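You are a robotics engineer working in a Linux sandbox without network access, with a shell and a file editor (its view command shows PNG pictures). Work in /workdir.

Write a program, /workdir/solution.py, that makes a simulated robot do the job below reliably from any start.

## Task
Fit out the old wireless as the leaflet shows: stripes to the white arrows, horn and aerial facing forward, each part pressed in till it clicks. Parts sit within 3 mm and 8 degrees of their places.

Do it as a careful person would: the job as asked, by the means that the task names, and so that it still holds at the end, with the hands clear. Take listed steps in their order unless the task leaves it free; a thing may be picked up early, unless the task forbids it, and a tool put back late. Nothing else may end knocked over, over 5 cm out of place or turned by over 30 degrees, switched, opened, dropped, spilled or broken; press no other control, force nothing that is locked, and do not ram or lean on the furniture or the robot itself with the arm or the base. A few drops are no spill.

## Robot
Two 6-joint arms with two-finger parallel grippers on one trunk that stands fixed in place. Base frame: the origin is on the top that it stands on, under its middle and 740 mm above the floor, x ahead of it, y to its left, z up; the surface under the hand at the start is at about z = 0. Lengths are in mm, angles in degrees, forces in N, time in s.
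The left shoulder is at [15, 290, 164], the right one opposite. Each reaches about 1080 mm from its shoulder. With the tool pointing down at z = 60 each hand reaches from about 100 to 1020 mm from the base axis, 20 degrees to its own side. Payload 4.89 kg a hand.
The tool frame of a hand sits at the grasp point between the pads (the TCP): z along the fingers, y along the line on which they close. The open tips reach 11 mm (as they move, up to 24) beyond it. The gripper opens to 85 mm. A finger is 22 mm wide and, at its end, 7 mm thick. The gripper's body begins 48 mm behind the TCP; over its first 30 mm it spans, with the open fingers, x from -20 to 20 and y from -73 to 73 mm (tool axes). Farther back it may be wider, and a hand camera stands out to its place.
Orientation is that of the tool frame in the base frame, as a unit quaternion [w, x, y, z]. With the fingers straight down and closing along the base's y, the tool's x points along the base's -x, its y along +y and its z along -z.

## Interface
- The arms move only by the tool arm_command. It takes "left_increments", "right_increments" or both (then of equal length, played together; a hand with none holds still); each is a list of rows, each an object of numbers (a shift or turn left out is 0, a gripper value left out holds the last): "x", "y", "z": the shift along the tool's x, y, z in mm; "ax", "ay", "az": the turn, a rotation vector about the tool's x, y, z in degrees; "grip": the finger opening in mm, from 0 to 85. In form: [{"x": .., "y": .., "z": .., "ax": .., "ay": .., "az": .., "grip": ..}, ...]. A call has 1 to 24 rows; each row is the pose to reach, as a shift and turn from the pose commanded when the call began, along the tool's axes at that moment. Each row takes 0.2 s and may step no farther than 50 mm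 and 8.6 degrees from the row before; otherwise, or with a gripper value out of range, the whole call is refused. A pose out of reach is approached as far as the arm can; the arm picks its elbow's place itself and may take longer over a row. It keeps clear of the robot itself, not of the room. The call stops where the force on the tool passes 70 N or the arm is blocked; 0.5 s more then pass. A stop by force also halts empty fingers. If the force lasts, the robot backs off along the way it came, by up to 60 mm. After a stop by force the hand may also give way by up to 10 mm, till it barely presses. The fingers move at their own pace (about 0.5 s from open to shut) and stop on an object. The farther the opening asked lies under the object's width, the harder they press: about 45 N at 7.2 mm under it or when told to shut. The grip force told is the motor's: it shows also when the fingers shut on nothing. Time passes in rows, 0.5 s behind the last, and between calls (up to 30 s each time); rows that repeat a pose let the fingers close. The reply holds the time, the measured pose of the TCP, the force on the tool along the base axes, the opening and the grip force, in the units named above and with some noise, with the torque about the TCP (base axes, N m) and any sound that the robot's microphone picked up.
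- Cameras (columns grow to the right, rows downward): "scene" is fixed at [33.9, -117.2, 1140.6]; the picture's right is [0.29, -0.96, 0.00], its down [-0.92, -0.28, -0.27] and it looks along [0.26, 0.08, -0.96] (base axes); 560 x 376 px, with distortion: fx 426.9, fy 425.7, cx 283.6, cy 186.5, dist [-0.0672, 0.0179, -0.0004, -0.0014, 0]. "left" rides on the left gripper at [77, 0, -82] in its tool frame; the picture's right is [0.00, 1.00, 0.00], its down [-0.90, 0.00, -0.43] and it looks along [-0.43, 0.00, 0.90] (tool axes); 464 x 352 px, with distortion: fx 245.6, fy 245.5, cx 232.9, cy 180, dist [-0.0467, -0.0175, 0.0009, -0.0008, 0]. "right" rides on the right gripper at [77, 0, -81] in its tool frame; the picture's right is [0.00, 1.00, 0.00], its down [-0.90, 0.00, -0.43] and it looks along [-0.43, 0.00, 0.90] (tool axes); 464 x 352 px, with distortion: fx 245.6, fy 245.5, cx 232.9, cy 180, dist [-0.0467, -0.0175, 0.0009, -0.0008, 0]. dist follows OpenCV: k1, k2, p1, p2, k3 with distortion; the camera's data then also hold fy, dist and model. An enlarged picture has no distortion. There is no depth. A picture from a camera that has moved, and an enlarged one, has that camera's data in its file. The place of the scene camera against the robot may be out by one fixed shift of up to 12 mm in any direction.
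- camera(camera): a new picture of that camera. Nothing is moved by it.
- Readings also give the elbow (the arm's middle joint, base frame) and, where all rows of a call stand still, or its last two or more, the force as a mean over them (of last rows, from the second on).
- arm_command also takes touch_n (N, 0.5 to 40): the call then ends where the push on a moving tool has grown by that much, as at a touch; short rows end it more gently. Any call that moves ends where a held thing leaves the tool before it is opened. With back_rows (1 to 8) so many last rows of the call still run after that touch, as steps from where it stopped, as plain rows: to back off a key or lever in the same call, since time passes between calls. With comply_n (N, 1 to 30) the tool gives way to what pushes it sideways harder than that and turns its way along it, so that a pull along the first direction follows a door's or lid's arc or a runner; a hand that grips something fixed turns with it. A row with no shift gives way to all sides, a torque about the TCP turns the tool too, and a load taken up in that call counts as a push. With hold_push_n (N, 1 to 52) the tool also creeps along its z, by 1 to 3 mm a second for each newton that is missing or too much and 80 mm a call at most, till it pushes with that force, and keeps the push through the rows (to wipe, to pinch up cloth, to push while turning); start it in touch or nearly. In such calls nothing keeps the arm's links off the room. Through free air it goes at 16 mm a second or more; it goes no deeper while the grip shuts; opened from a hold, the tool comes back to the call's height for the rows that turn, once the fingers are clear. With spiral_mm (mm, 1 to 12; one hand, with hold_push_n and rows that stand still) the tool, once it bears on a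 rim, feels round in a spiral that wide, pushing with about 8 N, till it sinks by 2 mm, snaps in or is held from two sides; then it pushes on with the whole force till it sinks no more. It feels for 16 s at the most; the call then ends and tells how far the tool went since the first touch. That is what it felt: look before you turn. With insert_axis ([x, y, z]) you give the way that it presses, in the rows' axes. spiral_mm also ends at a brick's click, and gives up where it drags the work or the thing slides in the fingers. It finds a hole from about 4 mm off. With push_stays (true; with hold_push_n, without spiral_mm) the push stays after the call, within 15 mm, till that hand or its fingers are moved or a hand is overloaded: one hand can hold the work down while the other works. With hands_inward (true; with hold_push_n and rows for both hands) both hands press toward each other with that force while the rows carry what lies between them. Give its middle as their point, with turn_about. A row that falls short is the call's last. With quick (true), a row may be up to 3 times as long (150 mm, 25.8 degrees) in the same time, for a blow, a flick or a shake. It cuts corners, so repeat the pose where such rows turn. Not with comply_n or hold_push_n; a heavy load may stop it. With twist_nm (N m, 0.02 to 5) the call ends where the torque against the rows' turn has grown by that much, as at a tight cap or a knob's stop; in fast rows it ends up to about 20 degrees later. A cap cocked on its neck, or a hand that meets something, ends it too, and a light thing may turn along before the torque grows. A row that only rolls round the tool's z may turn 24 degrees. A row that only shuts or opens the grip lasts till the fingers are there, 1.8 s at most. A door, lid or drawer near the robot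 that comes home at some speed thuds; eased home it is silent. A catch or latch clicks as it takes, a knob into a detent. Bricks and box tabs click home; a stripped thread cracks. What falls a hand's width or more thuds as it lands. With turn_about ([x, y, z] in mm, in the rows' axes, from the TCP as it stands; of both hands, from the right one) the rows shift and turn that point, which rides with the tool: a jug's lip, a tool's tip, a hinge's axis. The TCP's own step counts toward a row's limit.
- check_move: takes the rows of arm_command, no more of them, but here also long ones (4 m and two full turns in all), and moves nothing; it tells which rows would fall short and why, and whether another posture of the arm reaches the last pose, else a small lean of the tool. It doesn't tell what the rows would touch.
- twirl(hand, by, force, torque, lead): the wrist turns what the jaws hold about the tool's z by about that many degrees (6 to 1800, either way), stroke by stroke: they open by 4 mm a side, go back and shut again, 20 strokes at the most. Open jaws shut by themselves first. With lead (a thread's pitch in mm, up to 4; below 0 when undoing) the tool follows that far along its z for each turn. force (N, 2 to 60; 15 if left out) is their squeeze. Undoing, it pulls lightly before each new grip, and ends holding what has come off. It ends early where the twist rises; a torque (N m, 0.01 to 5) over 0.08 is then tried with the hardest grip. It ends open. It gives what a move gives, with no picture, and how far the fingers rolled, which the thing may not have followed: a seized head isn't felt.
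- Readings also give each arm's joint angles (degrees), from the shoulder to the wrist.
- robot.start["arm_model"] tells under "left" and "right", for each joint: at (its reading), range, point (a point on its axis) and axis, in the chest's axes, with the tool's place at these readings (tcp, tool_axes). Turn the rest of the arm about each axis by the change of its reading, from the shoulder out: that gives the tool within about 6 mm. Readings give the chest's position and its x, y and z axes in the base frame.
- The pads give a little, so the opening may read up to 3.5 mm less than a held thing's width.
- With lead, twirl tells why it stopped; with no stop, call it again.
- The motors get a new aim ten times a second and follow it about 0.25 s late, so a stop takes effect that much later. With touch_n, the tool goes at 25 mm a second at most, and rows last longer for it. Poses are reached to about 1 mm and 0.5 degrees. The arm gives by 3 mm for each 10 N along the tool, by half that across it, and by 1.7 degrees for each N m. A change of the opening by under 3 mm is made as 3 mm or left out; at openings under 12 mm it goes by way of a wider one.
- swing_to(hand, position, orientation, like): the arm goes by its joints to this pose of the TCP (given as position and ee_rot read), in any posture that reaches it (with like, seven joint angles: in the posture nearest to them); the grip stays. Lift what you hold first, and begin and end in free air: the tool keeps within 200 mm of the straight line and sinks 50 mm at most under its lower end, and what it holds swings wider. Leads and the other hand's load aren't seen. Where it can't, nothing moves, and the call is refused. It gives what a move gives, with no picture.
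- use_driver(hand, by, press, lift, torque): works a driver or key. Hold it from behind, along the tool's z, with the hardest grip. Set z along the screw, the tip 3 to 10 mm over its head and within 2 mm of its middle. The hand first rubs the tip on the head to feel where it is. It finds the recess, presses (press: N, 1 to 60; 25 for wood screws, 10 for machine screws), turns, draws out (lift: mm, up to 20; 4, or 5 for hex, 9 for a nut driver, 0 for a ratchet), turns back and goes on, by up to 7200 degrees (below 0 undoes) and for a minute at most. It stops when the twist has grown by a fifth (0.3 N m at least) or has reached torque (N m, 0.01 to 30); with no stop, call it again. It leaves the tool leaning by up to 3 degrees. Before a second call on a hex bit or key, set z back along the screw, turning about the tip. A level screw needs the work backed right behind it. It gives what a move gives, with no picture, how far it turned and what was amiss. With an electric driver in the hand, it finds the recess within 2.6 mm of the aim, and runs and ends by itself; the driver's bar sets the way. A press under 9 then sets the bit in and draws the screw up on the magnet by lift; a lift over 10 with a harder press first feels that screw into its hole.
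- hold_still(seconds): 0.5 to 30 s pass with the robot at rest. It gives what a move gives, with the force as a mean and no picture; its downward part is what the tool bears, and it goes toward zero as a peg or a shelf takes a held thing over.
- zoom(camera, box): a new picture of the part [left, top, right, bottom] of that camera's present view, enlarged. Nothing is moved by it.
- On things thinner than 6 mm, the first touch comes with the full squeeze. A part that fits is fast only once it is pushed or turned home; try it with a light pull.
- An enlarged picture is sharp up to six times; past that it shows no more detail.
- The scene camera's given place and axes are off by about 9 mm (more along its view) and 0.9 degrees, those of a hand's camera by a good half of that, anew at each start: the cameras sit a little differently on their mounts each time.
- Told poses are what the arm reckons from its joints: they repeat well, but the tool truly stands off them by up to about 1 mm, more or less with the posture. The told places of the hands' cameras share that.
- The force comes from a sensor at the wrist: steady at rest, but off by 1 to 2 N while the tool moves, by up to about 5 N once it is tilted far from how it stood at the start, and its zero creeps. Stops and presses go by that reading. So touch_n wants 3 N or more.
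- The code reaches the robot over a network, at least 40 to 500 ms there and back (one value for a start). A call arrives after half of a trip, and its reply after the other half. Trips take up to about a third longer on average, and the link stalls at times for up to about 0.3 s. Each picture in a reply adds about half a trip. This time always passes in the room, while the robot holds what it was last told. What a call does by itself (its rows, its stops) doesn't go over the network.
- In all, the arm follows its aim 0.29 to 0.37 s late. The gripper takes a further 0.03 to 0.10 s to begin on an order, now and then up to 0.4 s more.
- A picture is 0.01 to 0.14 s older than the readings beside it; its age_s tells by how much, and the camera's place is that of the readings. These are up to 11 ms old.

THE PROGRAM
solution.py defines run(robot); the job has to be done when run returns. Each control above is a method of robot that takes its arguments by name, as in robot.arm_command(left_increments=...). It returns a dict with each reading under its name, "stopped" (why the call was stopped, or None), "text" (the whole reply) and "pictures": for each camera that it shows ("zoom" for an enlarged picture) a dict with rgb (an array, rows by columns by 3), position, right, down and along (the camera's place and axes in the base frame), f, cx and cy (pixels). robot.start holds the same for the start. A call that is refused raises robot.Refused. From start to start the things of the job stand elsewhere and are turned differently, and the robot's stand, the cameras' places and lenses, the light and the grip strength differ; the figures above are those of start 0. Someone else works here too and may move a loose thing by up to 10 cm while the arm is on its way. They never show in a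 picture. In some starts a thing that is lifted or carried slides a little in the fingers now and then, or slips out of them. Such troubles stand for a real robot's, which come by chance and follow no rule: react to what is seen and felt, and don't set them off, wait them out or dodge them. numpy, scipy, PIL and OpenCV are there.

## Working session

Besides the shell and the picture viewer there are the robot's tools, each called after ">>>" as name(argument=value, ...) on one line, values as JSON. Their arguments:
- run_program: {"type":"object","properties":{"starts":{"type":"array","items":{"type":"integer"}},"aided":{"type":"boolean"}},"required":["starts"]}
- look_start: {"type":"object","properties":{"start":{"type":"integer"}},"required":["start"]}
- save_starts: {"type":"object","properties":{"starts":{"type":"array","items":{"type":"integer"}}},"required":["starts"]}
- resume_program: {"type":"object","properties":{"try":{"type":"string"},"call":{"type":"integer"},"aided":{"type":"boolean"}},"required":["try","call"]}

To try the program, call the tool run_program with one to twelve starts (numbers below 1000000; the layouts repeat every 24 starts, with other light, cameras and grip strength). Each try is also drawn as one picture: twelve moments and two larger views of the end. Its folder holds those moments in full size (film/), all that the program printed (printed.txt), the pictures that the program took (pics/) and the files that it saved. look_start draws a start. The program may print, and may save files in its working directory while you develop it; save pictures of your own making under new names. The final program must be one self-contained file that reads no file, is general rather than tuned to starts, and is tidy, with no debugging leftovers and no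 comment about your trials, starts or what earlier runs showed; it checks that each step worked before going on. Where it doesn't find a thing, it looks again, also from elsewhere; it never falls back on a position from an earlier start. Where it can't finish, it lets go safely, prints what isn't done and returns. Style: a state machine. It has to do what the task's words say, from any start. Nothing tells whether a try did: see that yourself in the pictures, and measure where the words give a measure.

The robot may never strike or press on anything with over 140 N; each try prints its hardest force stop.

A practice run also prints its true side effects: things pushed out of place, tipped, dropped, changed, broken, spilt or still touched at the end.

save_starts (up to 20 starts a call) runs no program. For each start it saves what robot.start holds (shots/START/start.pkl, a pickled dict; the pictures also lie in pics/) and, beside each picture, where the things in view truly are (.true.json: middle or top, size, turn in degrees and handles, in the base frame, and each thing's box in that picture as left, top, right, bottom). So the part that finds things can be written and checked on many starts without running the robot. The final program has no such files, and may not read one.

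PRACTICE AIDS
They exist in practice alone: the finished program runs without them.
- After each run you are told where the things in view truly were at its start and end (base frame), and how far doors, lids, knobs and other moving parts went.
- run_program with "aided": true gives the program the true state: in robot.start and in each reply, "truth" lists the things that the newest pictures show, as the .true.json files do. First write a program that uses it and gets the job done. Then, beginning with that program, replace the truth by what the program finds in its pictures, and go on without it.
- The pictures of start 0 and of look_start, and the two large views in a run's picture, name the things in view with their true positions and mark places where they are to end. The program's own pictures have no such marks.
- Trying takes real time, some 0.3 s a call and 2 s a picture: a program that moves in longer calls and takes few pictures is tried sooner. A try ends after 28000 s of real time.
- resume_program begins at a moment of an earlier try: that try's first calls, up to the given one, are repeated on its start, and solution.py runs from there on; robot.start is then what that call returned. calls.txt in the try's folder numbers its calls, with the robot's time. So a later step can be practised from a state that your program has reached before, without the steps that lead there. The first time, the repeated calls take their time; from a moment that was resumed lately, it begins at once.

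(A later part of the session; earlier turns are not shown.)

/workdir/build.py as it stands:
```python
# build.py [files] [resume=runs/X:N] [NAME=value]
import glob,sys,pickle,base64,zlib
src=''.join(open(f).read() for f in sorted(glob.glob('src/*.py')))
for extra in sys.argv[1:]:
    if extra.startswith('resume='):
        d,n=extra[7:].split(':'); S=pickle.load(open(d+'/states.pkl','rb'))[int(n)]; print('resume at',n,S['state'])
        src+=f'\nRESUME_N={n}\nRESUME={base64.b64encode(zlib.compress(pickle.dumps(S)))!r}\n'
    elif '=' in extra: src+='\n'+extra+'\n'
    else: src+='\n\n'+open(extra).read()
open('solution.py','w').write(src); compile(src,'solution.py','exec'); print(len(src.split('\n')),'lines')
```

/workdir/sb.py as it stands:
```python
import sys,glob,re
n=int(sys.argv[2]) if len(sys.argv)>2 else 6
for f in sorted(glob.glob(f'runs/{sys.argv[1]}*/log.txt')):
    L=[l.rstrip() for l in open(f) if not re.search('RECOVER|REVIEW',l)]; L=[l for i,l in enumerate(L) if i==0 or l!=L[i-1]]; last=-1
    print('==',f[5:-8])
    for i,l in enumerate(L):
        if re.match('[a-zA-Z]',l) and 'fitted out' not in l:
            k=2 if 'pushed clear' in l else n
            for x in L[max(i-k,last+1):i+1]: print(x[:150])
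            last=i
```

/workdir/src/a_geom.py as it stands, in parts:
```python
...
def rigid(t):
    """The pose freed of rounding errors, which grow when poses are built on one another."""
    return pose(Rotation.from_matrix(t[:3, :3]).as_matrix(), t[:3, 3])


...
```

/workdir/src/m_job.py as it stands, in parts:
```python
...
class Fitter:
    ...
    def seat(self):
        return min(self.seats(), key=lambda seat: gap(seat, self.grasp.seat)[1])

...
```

```bash
cd /workdir; export OMP_NUM_THREADS=1 OPENBLAS_NUM_THREADS=1
timeout 500 python -u t41.py 2 2>&1 | tail -4 | cut -c1-150; python build.py rec.py; cp -r src src_bak4
```

```text
== 2 sim 702 calls 252 cpu 55              
horn@578/47 hand_over 
aerial@652/54 !The wireless is fitted out.
2624 lines
```

>>> run_program(starts=[12,13,14,15,16,17,18,19])

```text
start 12: the program ran to its end; ended at 1757 s after 678 calls; force stops 0; side effects: none; picture: runs/019_start12/film.png
truly, at the start (base frame, mm): wireless set middle [320.0, 82.0, 47.0], turned 176.0 degrees; radio valve middle [298.0, 338.0, 28.0], turned -154.0 degrees; radio valve middle [200.0, 422.0, 27.0], turned -67.0 degrees; radio valve middle [402.0, 447.0, 63.0], turned -69.0 degrees; output valve middle [266.0, 431.0, 27.0], turned 121.0 degrees; plug-in coil middle [323.0, -108.0, 8.0], turned -96.0 degrees; plug-in coil middle [326.0, -326.0, 55.0], turned -90.0 degrees; plug-in coil middle [327.0, -176.0, 58.0], turned -90.0 degrees; small knob middle [287.0, -196.0, 23.0], turned -175.0 degrees; small knob middle [236.0, -106.0, 11.0], turned 177.0 degrees; loudspeaker horn middle [345.0, 352.0, 49.0], turned -48.0 degrees; frame aerial middle [426.0, -252.0, 110.0], turned -70.0 degrees; leaflet middle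 [599.0, -258.0, 133.0], turned -91.0 degrees; blue t-shirt middle [602.0, 96.0, 32.0], its own corners (two of the hem, then the upper outer ends) [[681.0, 100.0, 1.0], [609.0, 92.0, 1.0], [553.0, 194.0, 1.0], [657.0, 19.0, 1.0]], the middle of its top edge [518.0, 118.0, 5.0], 20% lying open; coil board middle [326.0, -251.0, 18.0], turned -90.0 degrees
truly, at the end (base frame, mm): wireless set middle [320.0, 82.0, 47.0], turned 176.0 degrees; radio valve middle [342.0, 22.0, 109.0], turned 177.0 degrees; radio valve middle [291.0, 26.0, 109.0], turned 175.0 degrees; radio valve middle [394.0, 19.0, 109.0], turned 176.0 degrees; output valve middle [238.0, 29.0, 109.0], turned 176.0 degrees; plug-in coil middle [461.0, -114.0, 8.0], turned -96.0 degrees; plug-in coil middle [320.0, 82.0, 101.0], turned -3.0 degrees; plug-in coil middle [230.0, 88.0, 105.0], turned -3.0 degrees; small knob middle [287.0, -196.0, 23.0], turned -175.0 degrees; large tuning knob middle [245.0, -376.0, 19.0], turned 45.0 degrees; small knob middle [236.0, -106.0, 11.0], turned 177.0 degrees; loudspeaker horn middle [402.0, 325.0, 32.0], turned 27.0 degrees; frame aerial middle [426.0, -252.0, 110.0], turned -70.0 degrees
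MB 442 cpu 266 sim 1757.2 calls 678 setbacks [2, 0, 0, 0, 15, 0, 0, 0, 0, 0, 0, 0] fitted 6

start 13: the program ran to its end; ended at 1428 s after 555 calls; force stops 0; side effects: none; picture: runs/019_start13/film.png
truly, at the start (base frame, mm): wireless set middle [293.0, -29.0, 47.0], turned -85.0 degrees; radio valve middle [427.0, 237.0, 63.0], turned -65.0 degrees; radio valve middle [501.0, 315.0, 16.0], turned 0.0 degrees; radio valve middle [245.0, 342.0, 27.0], turned 88.0 degrees; output valve middle [307.0, 279.0, 27.0], turned 159.0 degrees; plug-in coil middle [264.0, -406.0, 20.0], turned 97.0 degrees; plug-in coil middle [330.0, -425.0, 55.0], turned -90.0 degrees; plug-in coil middle [330.0, -275.0, 58.0], turned -90.0 degrees; small knob middle [425.0, -265.0, 23.0], turned 45.0 degrees; large tuning knob middle [180.0, -373.0, 19.0], turned 159.0 degrees; small knob middle [264.0, -257.0, 23.0], turned -35.0 degrees; loudspeaker horn middle [165.0, 252.0, 39.0], turned -60.0 degrees; frame aerial middle [430.0, -350.0, 110.0], turned -70.0 degrees; leaflet middle [597.0, -354.0, 133.0], turned -90.0 degrees; blue t-shirt middle [602.0, -4.0, 32.0], its own corners (two of the hem, then the upper outer ends) [[681.0, 0.0, 1.0], [609.0, -8.0, 1.0], [553.0, 94.0, 1.0], [657.0, -81.0, 1.0]], the middle of its top edge [518.0, 18.0, 5.0], 20% lying open; coil board middle [330.0, -350.0, 18.0], turned -90.0 degrees
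truly, at the end (base frame, mm): wireless set middle [293.0, -29.0, 47.0], turned -85.0 degrees; radio valve middle [348.0, 2.0, 109.0], turned -84.0 degrees; radio valve middle [352.0, -50.0, 109.0], turned -85.0 degrees; radio valve middle [344.0, 54.0, 109.0], turned -85.0 degrees; output valve middle [357.0, -102.0, 109.0], turned -85.0 degrees; plug-in coil middle [285.0, 61.0, 97.0], turned -86.0 degrees; plug-in coil middle [293.0, -29.0, 101.0], turned -87.0 degrees; plug-in coil middle [300.0, -119.0, 105.0], turned -86.0 degrees; small knob middle [227.0, 66.0, 83.0], turned -85.0 degrees; large tuning knob middle [235.0, -34.0, 83.0], turned -85.0 degrees; small knob middle [243.0, -133.0, 83.0], turned -86.0 degrees; loudspeaker horn middle [351.0, 115.0, 159.0], turned -85.0 degrees; frame aerial middle [362.0, -162.0, 168.0], turned -86.0 degrees
MB 426 cpu 184 sim 1427.3 calls 555 setbacks [0, 1, 0, 0, 0, 0, 0, 0, 0, 0, 0, 0] fitted 12

start 14: the program ran to its end; ended at 2447 s after 853 calls; force stops 1, the hardest at 72 N; side effects: none; picture: runs/019_start14/film.png
truly, at the start (base frame, mm): wireless set middle [265.0, 33.0, 47.0], turned -17.0 degrees; radio valve middle [553.0, 278.0, 16.0], turned 136.0 degrees; radio valve middle [415.0, 283.0, 28.0], turned -80.0 degrees; radio valve middle [433.0, 419.0, 63.0], turned -80.0 degrees; output valve middle [311.0, 340.0, 28.0], turned 147.0 degrees; plug-in coil middle [330.0, -250.0, 51.0], turned -90.0 degrees; plug-in coil middle [330.0, -325.0, 55.0], turned -90.0 degrees; plug-in coil middle [330.0, -175.0, 58.0], turned -90.0 degrees; small knob middle [283.0, -165.0, 23.0], turned 66.0 degrees; large tuning knob middle [193.0, -244.0, 23.0], turned -19.0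 degrees; small knob middle [427.0, -164.0, 23.0], turned 90.0 degrees; loudspeaker horn middle [243.0, 442.0, 32.0], turned 102.0 degrees; frame aerial middle [430.0, -250.0, 110.0], turned -70.0 degrees; blue t-shirt middle [602.0, 96.0, 32.0], its own corners (two of the hem, then the upper outer ends) [[681.0, 100.0, 1.0], [609.0, 92.0, 1.0], [553.0, 194.0, 1.0], [657.0, 19.0, 1.0]], the middle of its top edge [518.0, 118.0, 5.0], 20% lying open; leaflet middle [596.0, -254.0, 133.0], turned -87.0 degrees
truly, at the end (base frame, mm): wireless set middle [233.0, -29.0, 47.0], turned -1.0 degrees; radio valve middle [208.0, 29.0, 109.0], turned -1.0 degrees; radio valve middle [156.0, 30.0, 109.0], turned -1.0 degrees; radio valve middle [260.0, 28.0, 109.0], turned 0.0 degrees; output valve middle [312.0, 27.0, 109.0], turned -1.0 degrees; plug-in coil middle [143.0, -28.0, 97.0], turned 178.0 degrees; plug-in coil middle [233.0, -29.0, 101.0], turned -1.0 degrees; plug-in coil middle [323.0, -31.0, 105.0], turned 0.0 degrees; small knob middle [332.0, -89.0, 83.0], turned -2.0 degrees; large tuning knob middle [232.0, -87.0, 83.0], turned -1.0 degrees; small knob middle [132.0, -86.0, 83.0], turned -2.0 degrees; loudspeaker horn middle [96.0, 43.0, 159.0], turned 0.0 degrees; frame aerial middle [372.0, 26.0, 168.0], turned -1.0 degrees
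MB 781 cpu 1471 sim 2447.3 calls 853 setbacks [1, 0, 0, 0, 0, 0, 0, 0, 0, 0, 8, 6] fitted 12

start 15: the program ran to its end; ended at 1654 s after 611 calls; force stops 0; side effects: none; picture: runs/019_start15/film.png
truly, at the start (base frame, mm): wireless set middle [269.0, 35.0, 47.0], turned 175.0 degrees; radio valve middle [276.0, 368.0, 27.0], turned -108.0 degrees; radio valve middle [363.0, 282.0, 28.0], turned -76.0 degrees; radio valve middle [494.0, 402.0, 15.0], turned -7.0 degrees; output valve middle [247.0, 439.0, 27.0], turned -4.0 degrees; plug-in coil middle [333.0, -245.0, 51.0], turned -84.0 degrees; plug-in coil middle [341.0, -319.0, 55.0], turned -84.0 degrees; plug-in coil middle [324.0, -170.0, 58.0], turned -84.0 degrees; small knob middle [204.0, -145.0, 23.0], turned 97.0 degrees; large tuning knob middle [224.0, -381.0, 20.0], turned 120.0 degrees; small knob middle [243.0, -255.0, 23.0], turned -84.0 degrees; loudspeaker horn middle [170.0, 331.0, 48.0], turned -15.0 degrees; frame aerial middle [432.0, -234.0, 110.0], turned -64.0 degrees; leaflet middle [601.0, -257.0, 133.0], turned -91.0 degrees; blue t-shirt middle [602.0, 96.0, 32.0], its own corners (two of the hem, then the upper outer ends) [[681.0, 100.0, 1.0], [609.0, 92.0, 1.0], [553.0, 194.0, 1.0], [657.0, 19.0, 1.0]], the middle of its top edge [518.0, 118.0, 5.0], 20% lying open; coil board middle [333.0, -245.0, 18.0], turned -84.0 degrees
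truly, at the end (base frame, mm): wireless set middle [269.0, 35.0, 47.0], turned 175.0 degrees; radio valve middle [290.0, -25.0, 109.0], turned 174.0 degrees; radio valve middle [341.0, -30.0, 109.0], turned 176.0 degrees; radio valve middle [238.0, -21.0, 109.0], turned 175.0 degrees; output valve middle [186.0, -16.0, 109.0], turned 175.0 degrees; plug-in coil middle [359.0, 27.0, 97.0], turned -6.0 degrees; plug-in coil middle [269.0, 35.0, 101.0], turned -6.0 degrees; plug-in coil middle [179.0, 43.0, 105.0], turned 176.0 degrees; small knob middle [174.0, 102.0, 83.0], turned 173.0 degrees; large tuning knob middle [274.0, 93.0, 83.0], turned 174.0 degrees; small knob middle [374.0, 84.0, 83.0], turned 175.0 degrees; loudspeaker horn middle [400.0, -47.0, 159.0], turned 176.0 degrees; frame aerial middle [126.0, -10.0, 168.0], turned 175.0 degrees
MB 423 cpu 193 sim 1653.7 calls 611 setbacks [1, 0, 0, 0, 0, 0, 0, 0, 0, 0, 0, 1] fitted 12

start 16: the program ran to its end; ended at 1450 s after 641 calls; force stops 0; side effects: none; picture: runs/019_start16/film.png
truly, at the start (base frame, mm): wireless set middle [256.0, 94.0, 47.0], turned 177.0 degrees; radio valve middle [384.0, 301.0, 27.0], turned 5.0 degrees; radio valve middle [546.0, 362.0, 15.0], turned -179.0 degrees; radio valve middle [299.0, 369.0, 27.0], turned 149.0 degrees; output valve middle [258.0, 422.0, 27.0], turned 106.0 degrees; plug-in coil middle [225.0, -299.0, 20.0], turned 22.0 degrees; plug-in coil middle [330.0, -325.0, 55.0], turned -90.0 degrees; small knob middle [212.0, -153.0, 23.0], turned -99.0 degrees; large tuning knob middle [249.0, -363.0, 23.0], turned 125.0 degrees; small knob middle [336.0, -108.0, 11.0], turned 135.0 degrees; loudspeaker horn middle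 [184.0, 297.0, 51.0], turned -97.0 degrees; frame aerial middle [430.0, -250.0, 110.0], turned -70.0 degrees; leaflet middle [594.0, -265.0, 133.0], turned -93.0 degrees; blue t-shirt middle [602.0, 95.0, 32.0], its own corners (two of the hem, then the upper outer ends) [[681.0, 100.0, 1.0], [609.0, 91.0, 1.0], [553.0, 194.0, 1.0], [657.0, 19.0, 1.0]], the middle of its top edge [518.0, 118.0, 5.0], 20% lying open; coil board middle [330.0, -250.0, 18.0], turned -90.0 degrees
truly, at the end (base frame, mm): wireless set middle [256.0, 94.0, 47.0], turned 177.0 degrees; radio valve middle [331.0, 32.0, 109.0], turned 177.0 degrees; radio valve middle [227.0, 37.0, 109.0], turned 177.0 degrees; radio valve middle [279.0, 35.0, 109.0], turned 177.0 degrees; output valve middle [175.0, 40.0, 109.0], turned 177.0 degrees; plug-in coil middle [346.0, 89.0, 97.0], turned 178.0 degrees; plug-in coil middle [256.0, 94.0, 101.0], turned -3.0 degrees; plug-in coil middle [166.0, 98.0, 105.0], turned -2.0 degrees; small knob middle [159.0, 157.0, 83.0], turned 176.0 degrees; large tuning knob middle [259.0, 152.0, 83.0], turned 177.0 degrees; small knob middle [359.0, 147.0, 83.0], turned 177.0 degrees; loudspeaker horn middle [391.0, 17.0, 159.0], turned 178.0 degrees; frame aerial middle [115.0, 43.0, 168.0], turned 177.0 degrees
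MB 390 cpu 223 sim 1449.5 calls 641 setbacks [0, 0, 0, 0, 0, 0, 0, 0, 0, 0, 0, 0] fitted 12

start 17: the program ran to its end; ended at 1306 s after 563 calls; force stops 0; side effects: none; picture: runs/019_start17/film.png
truly, at the start (base frame, mm): wireless set middle [303.0, -24.0, 47.0], turned -93.0 degrees; radio valve middle [551.0, 159.0, 16.0], turned -57.0 degrees; radio valve middle [293.0, 379.0, 27.0], turned 149.0 degrees; radio valve middle [364.0, 326.0, 40.0], turned -97.0 degrees; output valve middle [348.0, 189.0, 27.0], turned -114.0 degrees; plug-in coil middle [204.0, -276.0, 20.0], turned -1.0 degrees; plug-in coil middle [318.0, -424.0, 55.0], turned -93.0 degrees; plug-in coil middle [325.0, -274.0, 58.0], turned -93.0 degrees; small knob middle [395.0, -242.0, 23.0], turned -46.0 degrees; large tuning knob middle [465.0, -252.0, 23.0], turned -93.0 degrees; small knob middle [255.0, -407.0, 23.0], turned -19.0 degrees; loudspeaker horn middle [152.0, 256.0, 39.0], turned -75.0 degrees; frame aerial middle [421.0, -354.0, 110.0], turned -73.0 degrees; blue t-shirt middle [602.0, -4.0, 32.0], its own corners (two of the hem, then the upper outer ends) [[681.0, 0.0, 1.0], [609.0, -8.0, 1.0], [553.0, 94.0, 1.0], [657.0, -81.0, 1.0]], the middle of its top edge [518.0, 18.0, 5.0], 20% lying open; leaflet middle [600.0, -365.0, 133.0], turned -90.0 degrees; coil board middle [322.0, -349.0, 18.0], turned -93.0 degrees
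truly, at the end (base frame, mm): wireless set middle [302.0, -24.0, 47.0], turned -93.0 degrees; radio valve middle [358.0, -54.0, 109.0], turned -94.0 degrees; radio valve middle [362.0, -2.0, 109.0], turned -93.0 degrees; radio valve middle [365.0, 50.0, 109.0], turned -93.0 degrees; output valve middle [356.0, -106.0, 109.0], turned -93.0 degrees; plug-in coil middle [307.0, 65.0, 97.0], turned 86.0 degrees; plug-in coil middle [302.0, -24.0, 101.0], turned -94.0 degrees; plug-in coil middle [297.0, -114.0, 105.0], turned -93.0 degrees; small knob middle [250.0, 79.0, 83.0], turned -95.0 degrees; large tuning knob middle [244.0, -21.0, 83.0], turned -93.0 degrees; small knob middle [238.0, -121.0, 83.0], turned -93.0 degrees; loudspeaker horn middle [380.0, 109.0, 159.0], turned -93.0 degrees; frame aerial middle [352.0, -166.0, 168.0], turned -94.0 degrees
MB 443 cpu 175 sim 1305.5 calls 563 setbacks [0, 0, 0, 0, 0, 0, 0, 0, 0, 0, 0, 0] fitted 12

start 18: the program ran to its end; ended at 1320 s after 585 calls; force stops 0; side effects: none; picture: runs/019_start18/film.png
truly, at the start (base frame, mm): wireless set middle [268.0, 65.0, 47.0], turned 93.0 degrees; radio valve middle [460.0, 310.0, 28.0], turned -85.0 degrees; radio valve middle [232.0, 459.0, 27.0], turned -99.0 degrees; radio valve middle [304.0, 439.0, 27.0], turned 166.0 degrees; output valve middle [370.0, 356.0, 63.0], turned -118.0 degrees; plug-in coil middle [415.0, -155.0, 20.0], turned -161.0 degrees; plug-in coil middle [330.0, -325.0, 55.0], turned -90.0 degrees; plug-in coil middle [330.0, -175.0, 58.0], turned -90.0 degrees; small knob middle [258.0, -172.0, 23.0], turned 65.0 degrees; large tuning knob middle [240.0, -374.0, 20.0], turned -44.0 degrees; small knob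 middle [207.0, -250.0, 23.0], turned 47.0 degrees; loudspeaker horn middle [211.0, 374.0, 53.0], turned -77.0 degrees; frame aerial middle [430.0, -250.0, 110.0], turned -70.0 degrees; blue t-shirt middle [602.0, 96.0, 32.0], its own corners (two of the hem, then the upper outer ends) [[681.0, 100.0, 1.0], [609.0, 92.0, 1.0], [553.0, 194.0, 1.0], [657.0, 19.0, 1.0]], the middle of its top edge [518.0, 118.0, 5.0], 20% lying open; leaflet middle [585.0, -234.0, 133.0], turned -89.0 degrees; coil board middle [330.0, -250.0, 18.0], turned -90.0 degrees
truly, at the end (base frame, mm): wireless set middle [267.0, 65.0, 47.0], turned 93.0 degrees; radio valve middle [211.0, 36.0, 109.0], turned 92.0 degrees; radio valve middle [213.0, -16.0, 109.0], turned 92.0 degrees; radio valve middle [208.0, 88.0, 109.0], turned 92.0 degrees; output valve middle [206.0, 140.0, 109.0], turned 92.0 degrees; plug-in coil middle [272.0, -25.0, 97.0], turned -88.0 degrees; plug-in coil middle [267.0, 65.0, 101.0], turned 93.0 degrees; plug-in coil middle [263.0, 155.0, 105.0], turned 93.0 degrees; small knob middle [320.0, 168.0, 83.0], turned 95.0 degrees; large tuning knob middle [325.0, 68.0, 83.0], turned 94.0 degrees; small knob middle [330.0, -32.0, 83.0], turned 94.0 degrees; loudspeaker horn middle [204.0, -76.0, 159.0], turned 92.0 degrees; frame aerial middle [203.0, 200.0, 168.0], turned 93.0 degrees
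MB 404 cpu 196 sim 1319.6 calls 585 setbacks [0, 0, 0, 0, 0, 0, 0, 0, 0, 0, 0, 0] fitted 12

start 19: the program ran to its end; ended at 1781 s after 709 calls; force stops 0; side effects: none; picture: runs/019_start19/film.png
truly, at the start (base frame, mm): wireless set middle [260.0, -20.0, 47.0], turned 20.0 degrees; radio valve middle [531.0, 283.0, 16.0], turned -149.0 degrees; radio valve middle [315.0, 355.0, 27.0], turned 153.0 degrees; radio valve middle [495.0, 345.0, 15.0], turned -13.0 degrees; output valve middle [331.0, 188.0, 28.0], turned -108.0 degrees; plug-in coil middle [457.0, -237.0, 20.0], turned -17.0 degrees; plug-in coil middle [330.0, -425.0, 55.0], turned -90.0 degrees; plug-in coil middle [330.0, -275.0, 58.0], turned -90.0 degrees; small knob middle [206.0, -247.0, 23.0], turned -9.0 degrees; small knob middle [269.0, -285.0, 23.0], turned -112.0 degrees; loudspeaker horn middle [227.0, 307.0, 51.0], turned -97.0 degrees; frame aerial middle [430.0, -350.0, 110.0], turned -70.0 degrees; leaflet middle [600.0, -365.0, 133.0], turned -90.0 degrees; blue t-shirt middle [602.0, -5.0, 32.0], its own corners (two of the hem, then the upper outer ends) [[681.0, 0.0, 1.0], [609.0, -9.0, 1.0], [553.0, 94.0, 1.0], [657.0, -81.0, 1.0]], the middle of its top edge [518.0, 18.0, 5.0], 20% lying open; coil board middle [330.0, -350.0, 18.0], turned -90.0 degrees
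truly, at the end (base frame, mm): wireless set middle [260.0, -20.0, 47.0], turned 20.0 degrees; radio valve middle [216.0, 26.0, 109.0], turned 19.0 degrees; radio valve middle [167.0, 8.0, 109.0], turned 21.0 degrees; radio valve middle [265.0, 43.0, 109.0], turned 22.0 degrees; output valve middle [314.0, 61.0, 109.0], turned 21.0 degrees; plug-in coil middle [176.0, -51.0, 97.0], turned -161.0 degrees; plug-in coil middle [260.0, -20.0, 101.0], turned -162.0 degrees; plug-in coil middle [345.0, 10.0, 105.0], turned -161.0 degrees; small knob middle [186.0, -109.0, 83.0], turned 19.0 degrees; large tuning knob middle [280.0, -75.0, 83.0], turned 20.0 degrees; small knob middle [374.0, -41.0, 83.0], turned 17.0 degrees; loudspeaker horn middle [107.0, -1.0, 159.0], turned 19.0 degrees; frame aerial middle [371.0, 81.0, 168.0], turned 20.0 degrees
MB 442 cpu 269 sim 1781.2 calls 709 setbacks [0, 3, 0, 0, 0, 0, 0, 0, 0, 0, 1, 0] fitted 12
```

```bash
cd /workdir; python sb.py 019_start12 4 | cut -c1-130 | head -120
```

```text
== 019_start12
   [101] study radio valve q0.66 at [200. 422.  27.]
   [103] stripe doubt 0 views 3 elev 9
[103 320s] PICK right site 2 depth 20 cost 6.4 lean 18 open 39 w 85.0
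   [111] last look d[ 0.1  0.1 -0.3] r[ 0.3 -0.4 -0. ]
radio valve: the fingers did not get hold of it
   [246] study radio valve q0.65 at [200. 422.  27.]
   [248] stripe doubt 0 views 3 elev 8
[248 672s] PICK right site 2 depth 19 cost 6.4 lean 15 open 39 w 43.5
   [255] last look d[ 0.3  0.2 -0.5] r[0.4 0.5 0. ]
radio valve: the fingers did not get hold of it
[369 984s] PUSH
   [374] last look d[ 0.  -0.   0.7] r[ 0.1  0.  -0.2]
red coil: it had to be pushed clear first
[451 1180s] PUSH
   [456] last look d[-0.1 -0.3  1.1] r[-0. -0.  0.]
red coil: it had to be pushed clear first
[472 1232s] PUSH
   [475] last look d[0.  0.1 0.5] r[-0.1  0.  -0.1]
red coil: it had to be pushed clear first
[488 1268s] EXAMINE red coil
   [492] study red coil q0.82 at [ 380. -114.    9.]
[492 1278s] PUSH
[492 1278s] MAKE_ROOM
red coil: the fingers have no room round it
[497 1295s] PUSH
   [500] last look d[-0.3 -0.1  0.3] r[ 0.1 -0.  -0.1]
red coil: it had to be pushed clear first
[515 1337s] PUSH
   [518] last look d[ 0.3 -0.8  0.8] r[0.2 0.1 0.2]
red coil: it had to be pushed clear first
[535 1383s] PUSH
   [538] last look d[-0.3 -0.2  0.3] r[ 0.2 -0.  -0.1]
red coil: it had to be pushed clear first
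[549 1417s] EXAMINE red coil
   [553] study red coil q0.84 at [ 440. -114.    9.]
[553 1426s] PUSH
[553 1426s] MAKE_ROOM
red coil: the fingers have no room round it
[558 1440s] PUSH
   [561] last look d[-0.1 -0.4  0.4] r[ 0.3 -0.  -0. ]
red coil: it had to be pushed clear first
[577 1484s] MAKE_ROOM
[577 1484s] PICK left site 2 depth 20 cost 7.4 lean 8 open 38 w 0.0
   [580] last look d[ 0.3 -0.7  0.7] r[-0.6 -0.1 -0.2]
     [582] stop:  touch [[-0.5, 0.2, 0.9]]
red coil: the fingers did not get hold of it
[596 1530s] MAKE_ROOM
[596 1530s] PICK left site 2 depth 20 cost 7.8 lean 1 open 45 w 38.0
   [599] last look d[-0.3 -0.6  0.7] r[-0.6 -0.1 -0.1]
     [601] stop:  touch [[0.2, -0.5, -0.1]]
red coil: the fingers did not get hold of it
[614 1580s] MAKE_ROOM
[614 1580s] PICK left site 2 depth 19 cost 10.5 lean 8 open 38 w 44.8
   [617] last look d[ 0.3 -0.4  0.8] r[-0.5 -0.  -0.2]
     [619] stop:  touch [[0.1, 0.0, 1.0]]
red coil: the fingers did not get hold of it
[632 1627s] MAKE_ROOM
[632 1627s] PICK left site 2 depth 20 cost 10.8 lean 1 open 45 w 38.0
   [635] last look d[-0.2 -0.7  0.8] r[-0.7 -0.  -0.2]
     [637] stop:  touch [[0.1, 0.2, 0.8]]
red coil: the fingers did not get hold of it
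[651 1678s] MAKE_ROOM
[651 1678s] PICK left site 2 depth 20 cost 12.4 lean 1 open 45 w 44.8
   [654] last look d[-0.3 -0.8  0.8] r[-0.7 -0.  -0. ]
     [656] stop:  touch [[-0.2, 0.3, 1.1]]
red coil: the fingers did not get hold of it
[670 1729s] MAKE_ROOM
[670 1729s] PICK left site 2 depth 20 cost 14.1 lean 8 open 45 w 44.8
   [674] last look d[ 0.5 -0.4  0.8] r[-0.5 -0.  -0.2]
     [676] stop:  touch [[-0.6, 0.3, 1.0]]
red coil: the fingers did not get hold of it
[677 1752s] GIVE_UP
[677 1752s] FINISH
[678 1757s] REPORT
Not fitted: red coil, large knob, small knob, small knob, horn, aerial
```

```bash
cd /workdir; awk '/EXAMINE horn/{f=1} f' runs/019_start14/log.txt | grep -v -E "RECOVER" | uniq | cut -c1-130 | head -170
```

```text
[494 1136s] EXAMINE horn
   [501] study horn q0.83 at [243. 441.  33.] 
[501 1152s] PICK left site 0 depth 14 cost 7.2 lean 21 open 45 w 31.1
   [504] last look d[ 0.2 -0.2  0.3] r[-0.  -0.1 -0.1] 
     [508] stop:  the held thing left the tool [[-0.1, -1.0, -1.9]]
horn: it did not come up with the hand
[511 1176s] REVIEW 
[518 1189s] EXAMINE horn
   [523] study horn q0.77 at [245. 441.  33.] 
[523 1200s] PICK left site 0 depth 13 cost 7.2 lean 21 open 45 w 22.4
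   [526] last look d[ 0.2 -0.1  0. ] r[-0.1 -0.2  0.1] 
   [531] track 1v q0.67  d[ 0.3 -0.   0.8] r[0.2 0.2 0.6] 
[531 1216s] HAND_OVER right site 2 depth 10 cost 4.6 lean 30 open 32 w 33.9
   [537] track 2v q0.76  d[-0.4 -0.5 -0.9] r[-0.  -0.6 -0. ] 
   [543] track 1v q0.68  d[-0.1  1.2  0.4] r[0.4 1.2 0.1] 
[543 1242s] CARRY right site 2 depth 9 cost 4.4 lean 31 open 26 w 24.4
   [548] set True [-0.4 -0.2 -0.3] -0.03
   [550] set True [ 0.3 -0.3  0. ] -0.05
   [555] track 2v q0.58  d[-0.7  1.2 -0.8] r[3.2 2.1 1.8] 
[555 1265s] PRESS 
     [557] stop:  touch [[-1.0, 0.5, -0.1]]
   [557] height 21.3 off [0.6 0.3] w 24.4
     [558] the right tool went since the first touch: [2.7, -0.4, -3.8]
   [558] height 17.2 off [5.2 1.6] w 24.4
horn: it did not go into its socket
[561 1295s] SCRUTINISE 
   [566] track 2v q0.70  d[ 0.8 -1.5  2.7] r[-2.6  0.1  0.9] 
[566 1305s] CARRY right site 2 depth 8 cost 5.5 lean 32 open 26 w 24.4
   [569] set True [ 0.2  0.2 -0.2] -0.01
   [571] set True [ 0.1 -0.6 -0. ] 0.15
   [576] track 2v q0.62  d[-1.3  1.   0. ] r[ 1.2  1.6 -0. ] 
[576 1338s] PRESS 
     [578] stop:  touch [[-1.3, -0.6, 0.5]]
   [578] height 21.1 off [-0.2 -0.1] w 24.4
     [579] stop:  it sank and bears again, or is held from two sides [[-1.0, -0.1, 0.5]]
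     [579] the right tool went since the first touch: [4.3, 1.6, -26.9]
   [579] height -1.4 off [ 4.8 -7.1] w 24.1
   [582] height -46.4 off [ 5.2 -6.8] w 24.1
   [585] check q0.03 d[-1.8 -0.2 -0.2] r[ 0.5 -0.5 -1.8] 
     [586] heard: thud
   [589] study horn q0.20 at [163. 158. 218.] 
   [589] check q0.06 d[-0.9 -2.1 -0.1] r[-0.9 -2.4  3.5] 
horn: it does not sit right in its socket
[590 1391s] EXAMINE horn
   [596] study horn q0.37 at [182. 171. 112.] 
[596 1415s] PICK right site 1 depth 5 cost 5.5 lean 6 open 31 w 30.0
   [599] last look d[ 0.5 -2.5  1.9] r[ 0.3 -1.6  0.4] 
horn: the fingers did not get hold of it
[605 1446s] REVIEW 
[613 1463s] EXAMINE horn
   [620] study horn q0.44 at [184. 172. 106.] 
[620 1499s] PICK right site 1 depth 5 cost 5.5 lean 16 open 31 w 30.8
   [626] last look d[-0.5 -2.9 -0. ] r[-0.9  0.2  0.5] 
horn: the fingers did not get hold of it
[632 1538s] REVIEW 
[639 1549s] EXAMINE horn
   [644] study horn q0.47 at [185. 171. 104.] 
[644 1568s] PICK right site 1 depth 5 cost 5.5 lean 15 open 31 w 30.8
   [648] last look d[-0.3  1.1 -0.7] r[ 0.3  0.2 -0. ] 
horn: the fingers did not get hold of it
[654 1604s] REVIEW 
[660 1620s] EXAMINE horn
   [664] study horn q0.43 at [184. 170. 104.] 
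[664 1633s] PICK right site 1 depth 5 cost 5.6 lean 31 open 31 w 31.1
   [667] last look d[-0.8 -0.5 -0.9] r[-0.4  1.1 -0.1] 
horn: the fingers did not get hold of it
[673 1665s] REVIEW 
   [688] study horn q0.22 at [188. 139.  35.] 
   [694] study horn q0.19 at [226. 108. 168.] 
   [703] study horn q0.29 at [198. 175. 100.] 
   [710] study horn q0.20 at [159. 154. 105.] 
   [710] find horn None
[710 1817s] EXAMINE horn
   [716] study horn q0.40 at [184. 171. 101.] 
[716 1850s] PICK right site 1 depth 5 cost 5.6 lean 1 open 31 w 30.8
   [720] last look d[ 0.5  1.4 -1.4] r[ 0.1 -0.4  0.4] 
horn: the fingers did not get hold of it
[726 1885s] REVIEW 
   [737] study horn q0.73 at [185. 235.  67.] 
   [737] find horn [185. 235.  67.]
[737 1922s] EXAMINE horn
   [743] study horn q0.73 at [185. 235.  67.] 
[743 1938s] PICK right site 0 depth 13 cost 3.5 lean 4 open 45 w 31.1
   [746] last look d[ 0.4 -0.8  0.4] r[0.1 0.  0.1] 
   [751] track 1v q0.60  d[-0.1 -0.4 -1.1] r[-0.4 -0.1  0.1] 
[751 1957s] CARRY right site 0 depth 15 cost 2.9 lean 59 open 37 w 33.9
   [754] set True [-0.3 -0.4  0.1] -0.01
   [756] set True [0.3 0.  0.1] -0.02
   [760] track 2v q0.76  d[-0.  -0.8 -0.3] r[-0.2 -0.5 -0.2] 
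[760 1973s] PRESS 
     [764] stop:  touch [[-1.5, -1.8, 1.1]]
   [764] height 3.3 off [-0.  0.] w 33.9
     [765] heard: snap
   [769] check q0.62 d[ 0.1 -0.1  1.7] r[ 0.  -0.8  0.4] 
[769 1995s] EXAMINE aerial
   [773] study aerial q0.52 at [ 429. -250.  109.] 
[773 2005s] PICK left site 0 depth 10 cost 0.7 lean 0 open 23 w 40.9
   [776] last look d[-0.   0.6 -0.5] r[ 0.1 -0.  -0.1] 
   [781] track 1v q0.41  d[ 0.4 -0.1 -0. ] r[-0.1 -0.3 -0.3] 
[781 2030s] CARRY left site 0 depth 10 cost 0.5 lean 0 open 15 w 8.1
   [783] set True [0.4 1.1 0.1] 0.08
   [785] set True [-0.3  0.1  0.3] -0.0
aerial: there is no place to look from
[788 2082s] SCRUTINISE 
aerial: there is no place to look from
[793 2127s] SCRUTINISE 
aerial: there is no place to look from
[797 2170s] SCRUTINISE 
aerial: there is no place to look from
[801 2212s] SCRUTINISE 
aerial: there is no place to look from
[805 2255s] SCRUTINISE 
     [810] stop:  the force on the tool passed its limit at 72 N (the readings are from after the stop) [[-2.8, 8.6, 3.8]]
     [811] stop:  the held thing left the tool [[-1.0, -1.6, -0.9]]
aerial: there is no place to look from
[814 2312s] SCRUTINISE 
   [821] track 2v q0.54  d[-0.6  0.3  0.7] r[ 0.   0.4 -0.1] 
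[821 2367s] CARRY left site 0 depth 10 cost 0.5 lean 0 open 15 w 8.1
   [823] set False [0. 0. 0.] -0.0
   [827] track 2v q0.54  d[ 0.   0.  -0.1] r[0.1 0.2 0.3] 
   [832] relocate set [-13.2 -69.   -0. ]
[832 2388s] CARRY left site 0 depth 10 cost 0.5 lean 0 open 15 w 8.1
   [835] set True [ 0.9 -0.1 -0.1] -0.09
   [840] track 2v q0.50  d[-0.1  0.6  0.2] r[ 0.2 -0.  -0.2] 
[840 2406s] PRESS 
     [842] stop:  touch [[-0.4, -1.0, -1.2]]
   [842] height 1.0 off [-0.2  0.8] w 8.1
     [843] heard: snap
   [847] check q0.31 d[ 0.5 -0.1 -0.8] r[ 0.1 -0.3  0.3] 
   [851] study aerial q0.51 at [371.  27. 167.] 
   [851] check q0.50 d[ 0.  -0.2 -1. ] r[ 0.2  0.  -0.2] 
[851 2428s] FINISH 
[853 2447s] REPORT 
The wireless is fitted out.
```

```bash
cd /workdir && wc -l src/*.py && ls runs | tail -20
```

```text
    97 src/a_geom.py
   172 src/b_shape.py
    86 src/c_models.py
    86 src/c_parts.py
   136 src/d_view.py
   269 src/e_find.py
    68 src/e_fit.py
   114 src/f_set.py
   118 src/g_arm.py
   185 src/h_world.py
   188 src/i_rig.py
    58 src/j_calib.py
   290 src/k_plan.py
   204 src/l_sight.py
   454 src/m_job.py
  2525 total
017_start5
017_start6
017_start7
017_start8
018_start24
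018_start26
018_start27
018_start28
018_start31
018_start33
018_start34
018_start35
019_start12
019_start13
019_start14
019_start15
019_start16
019_start17
019_start18
019_start19
```

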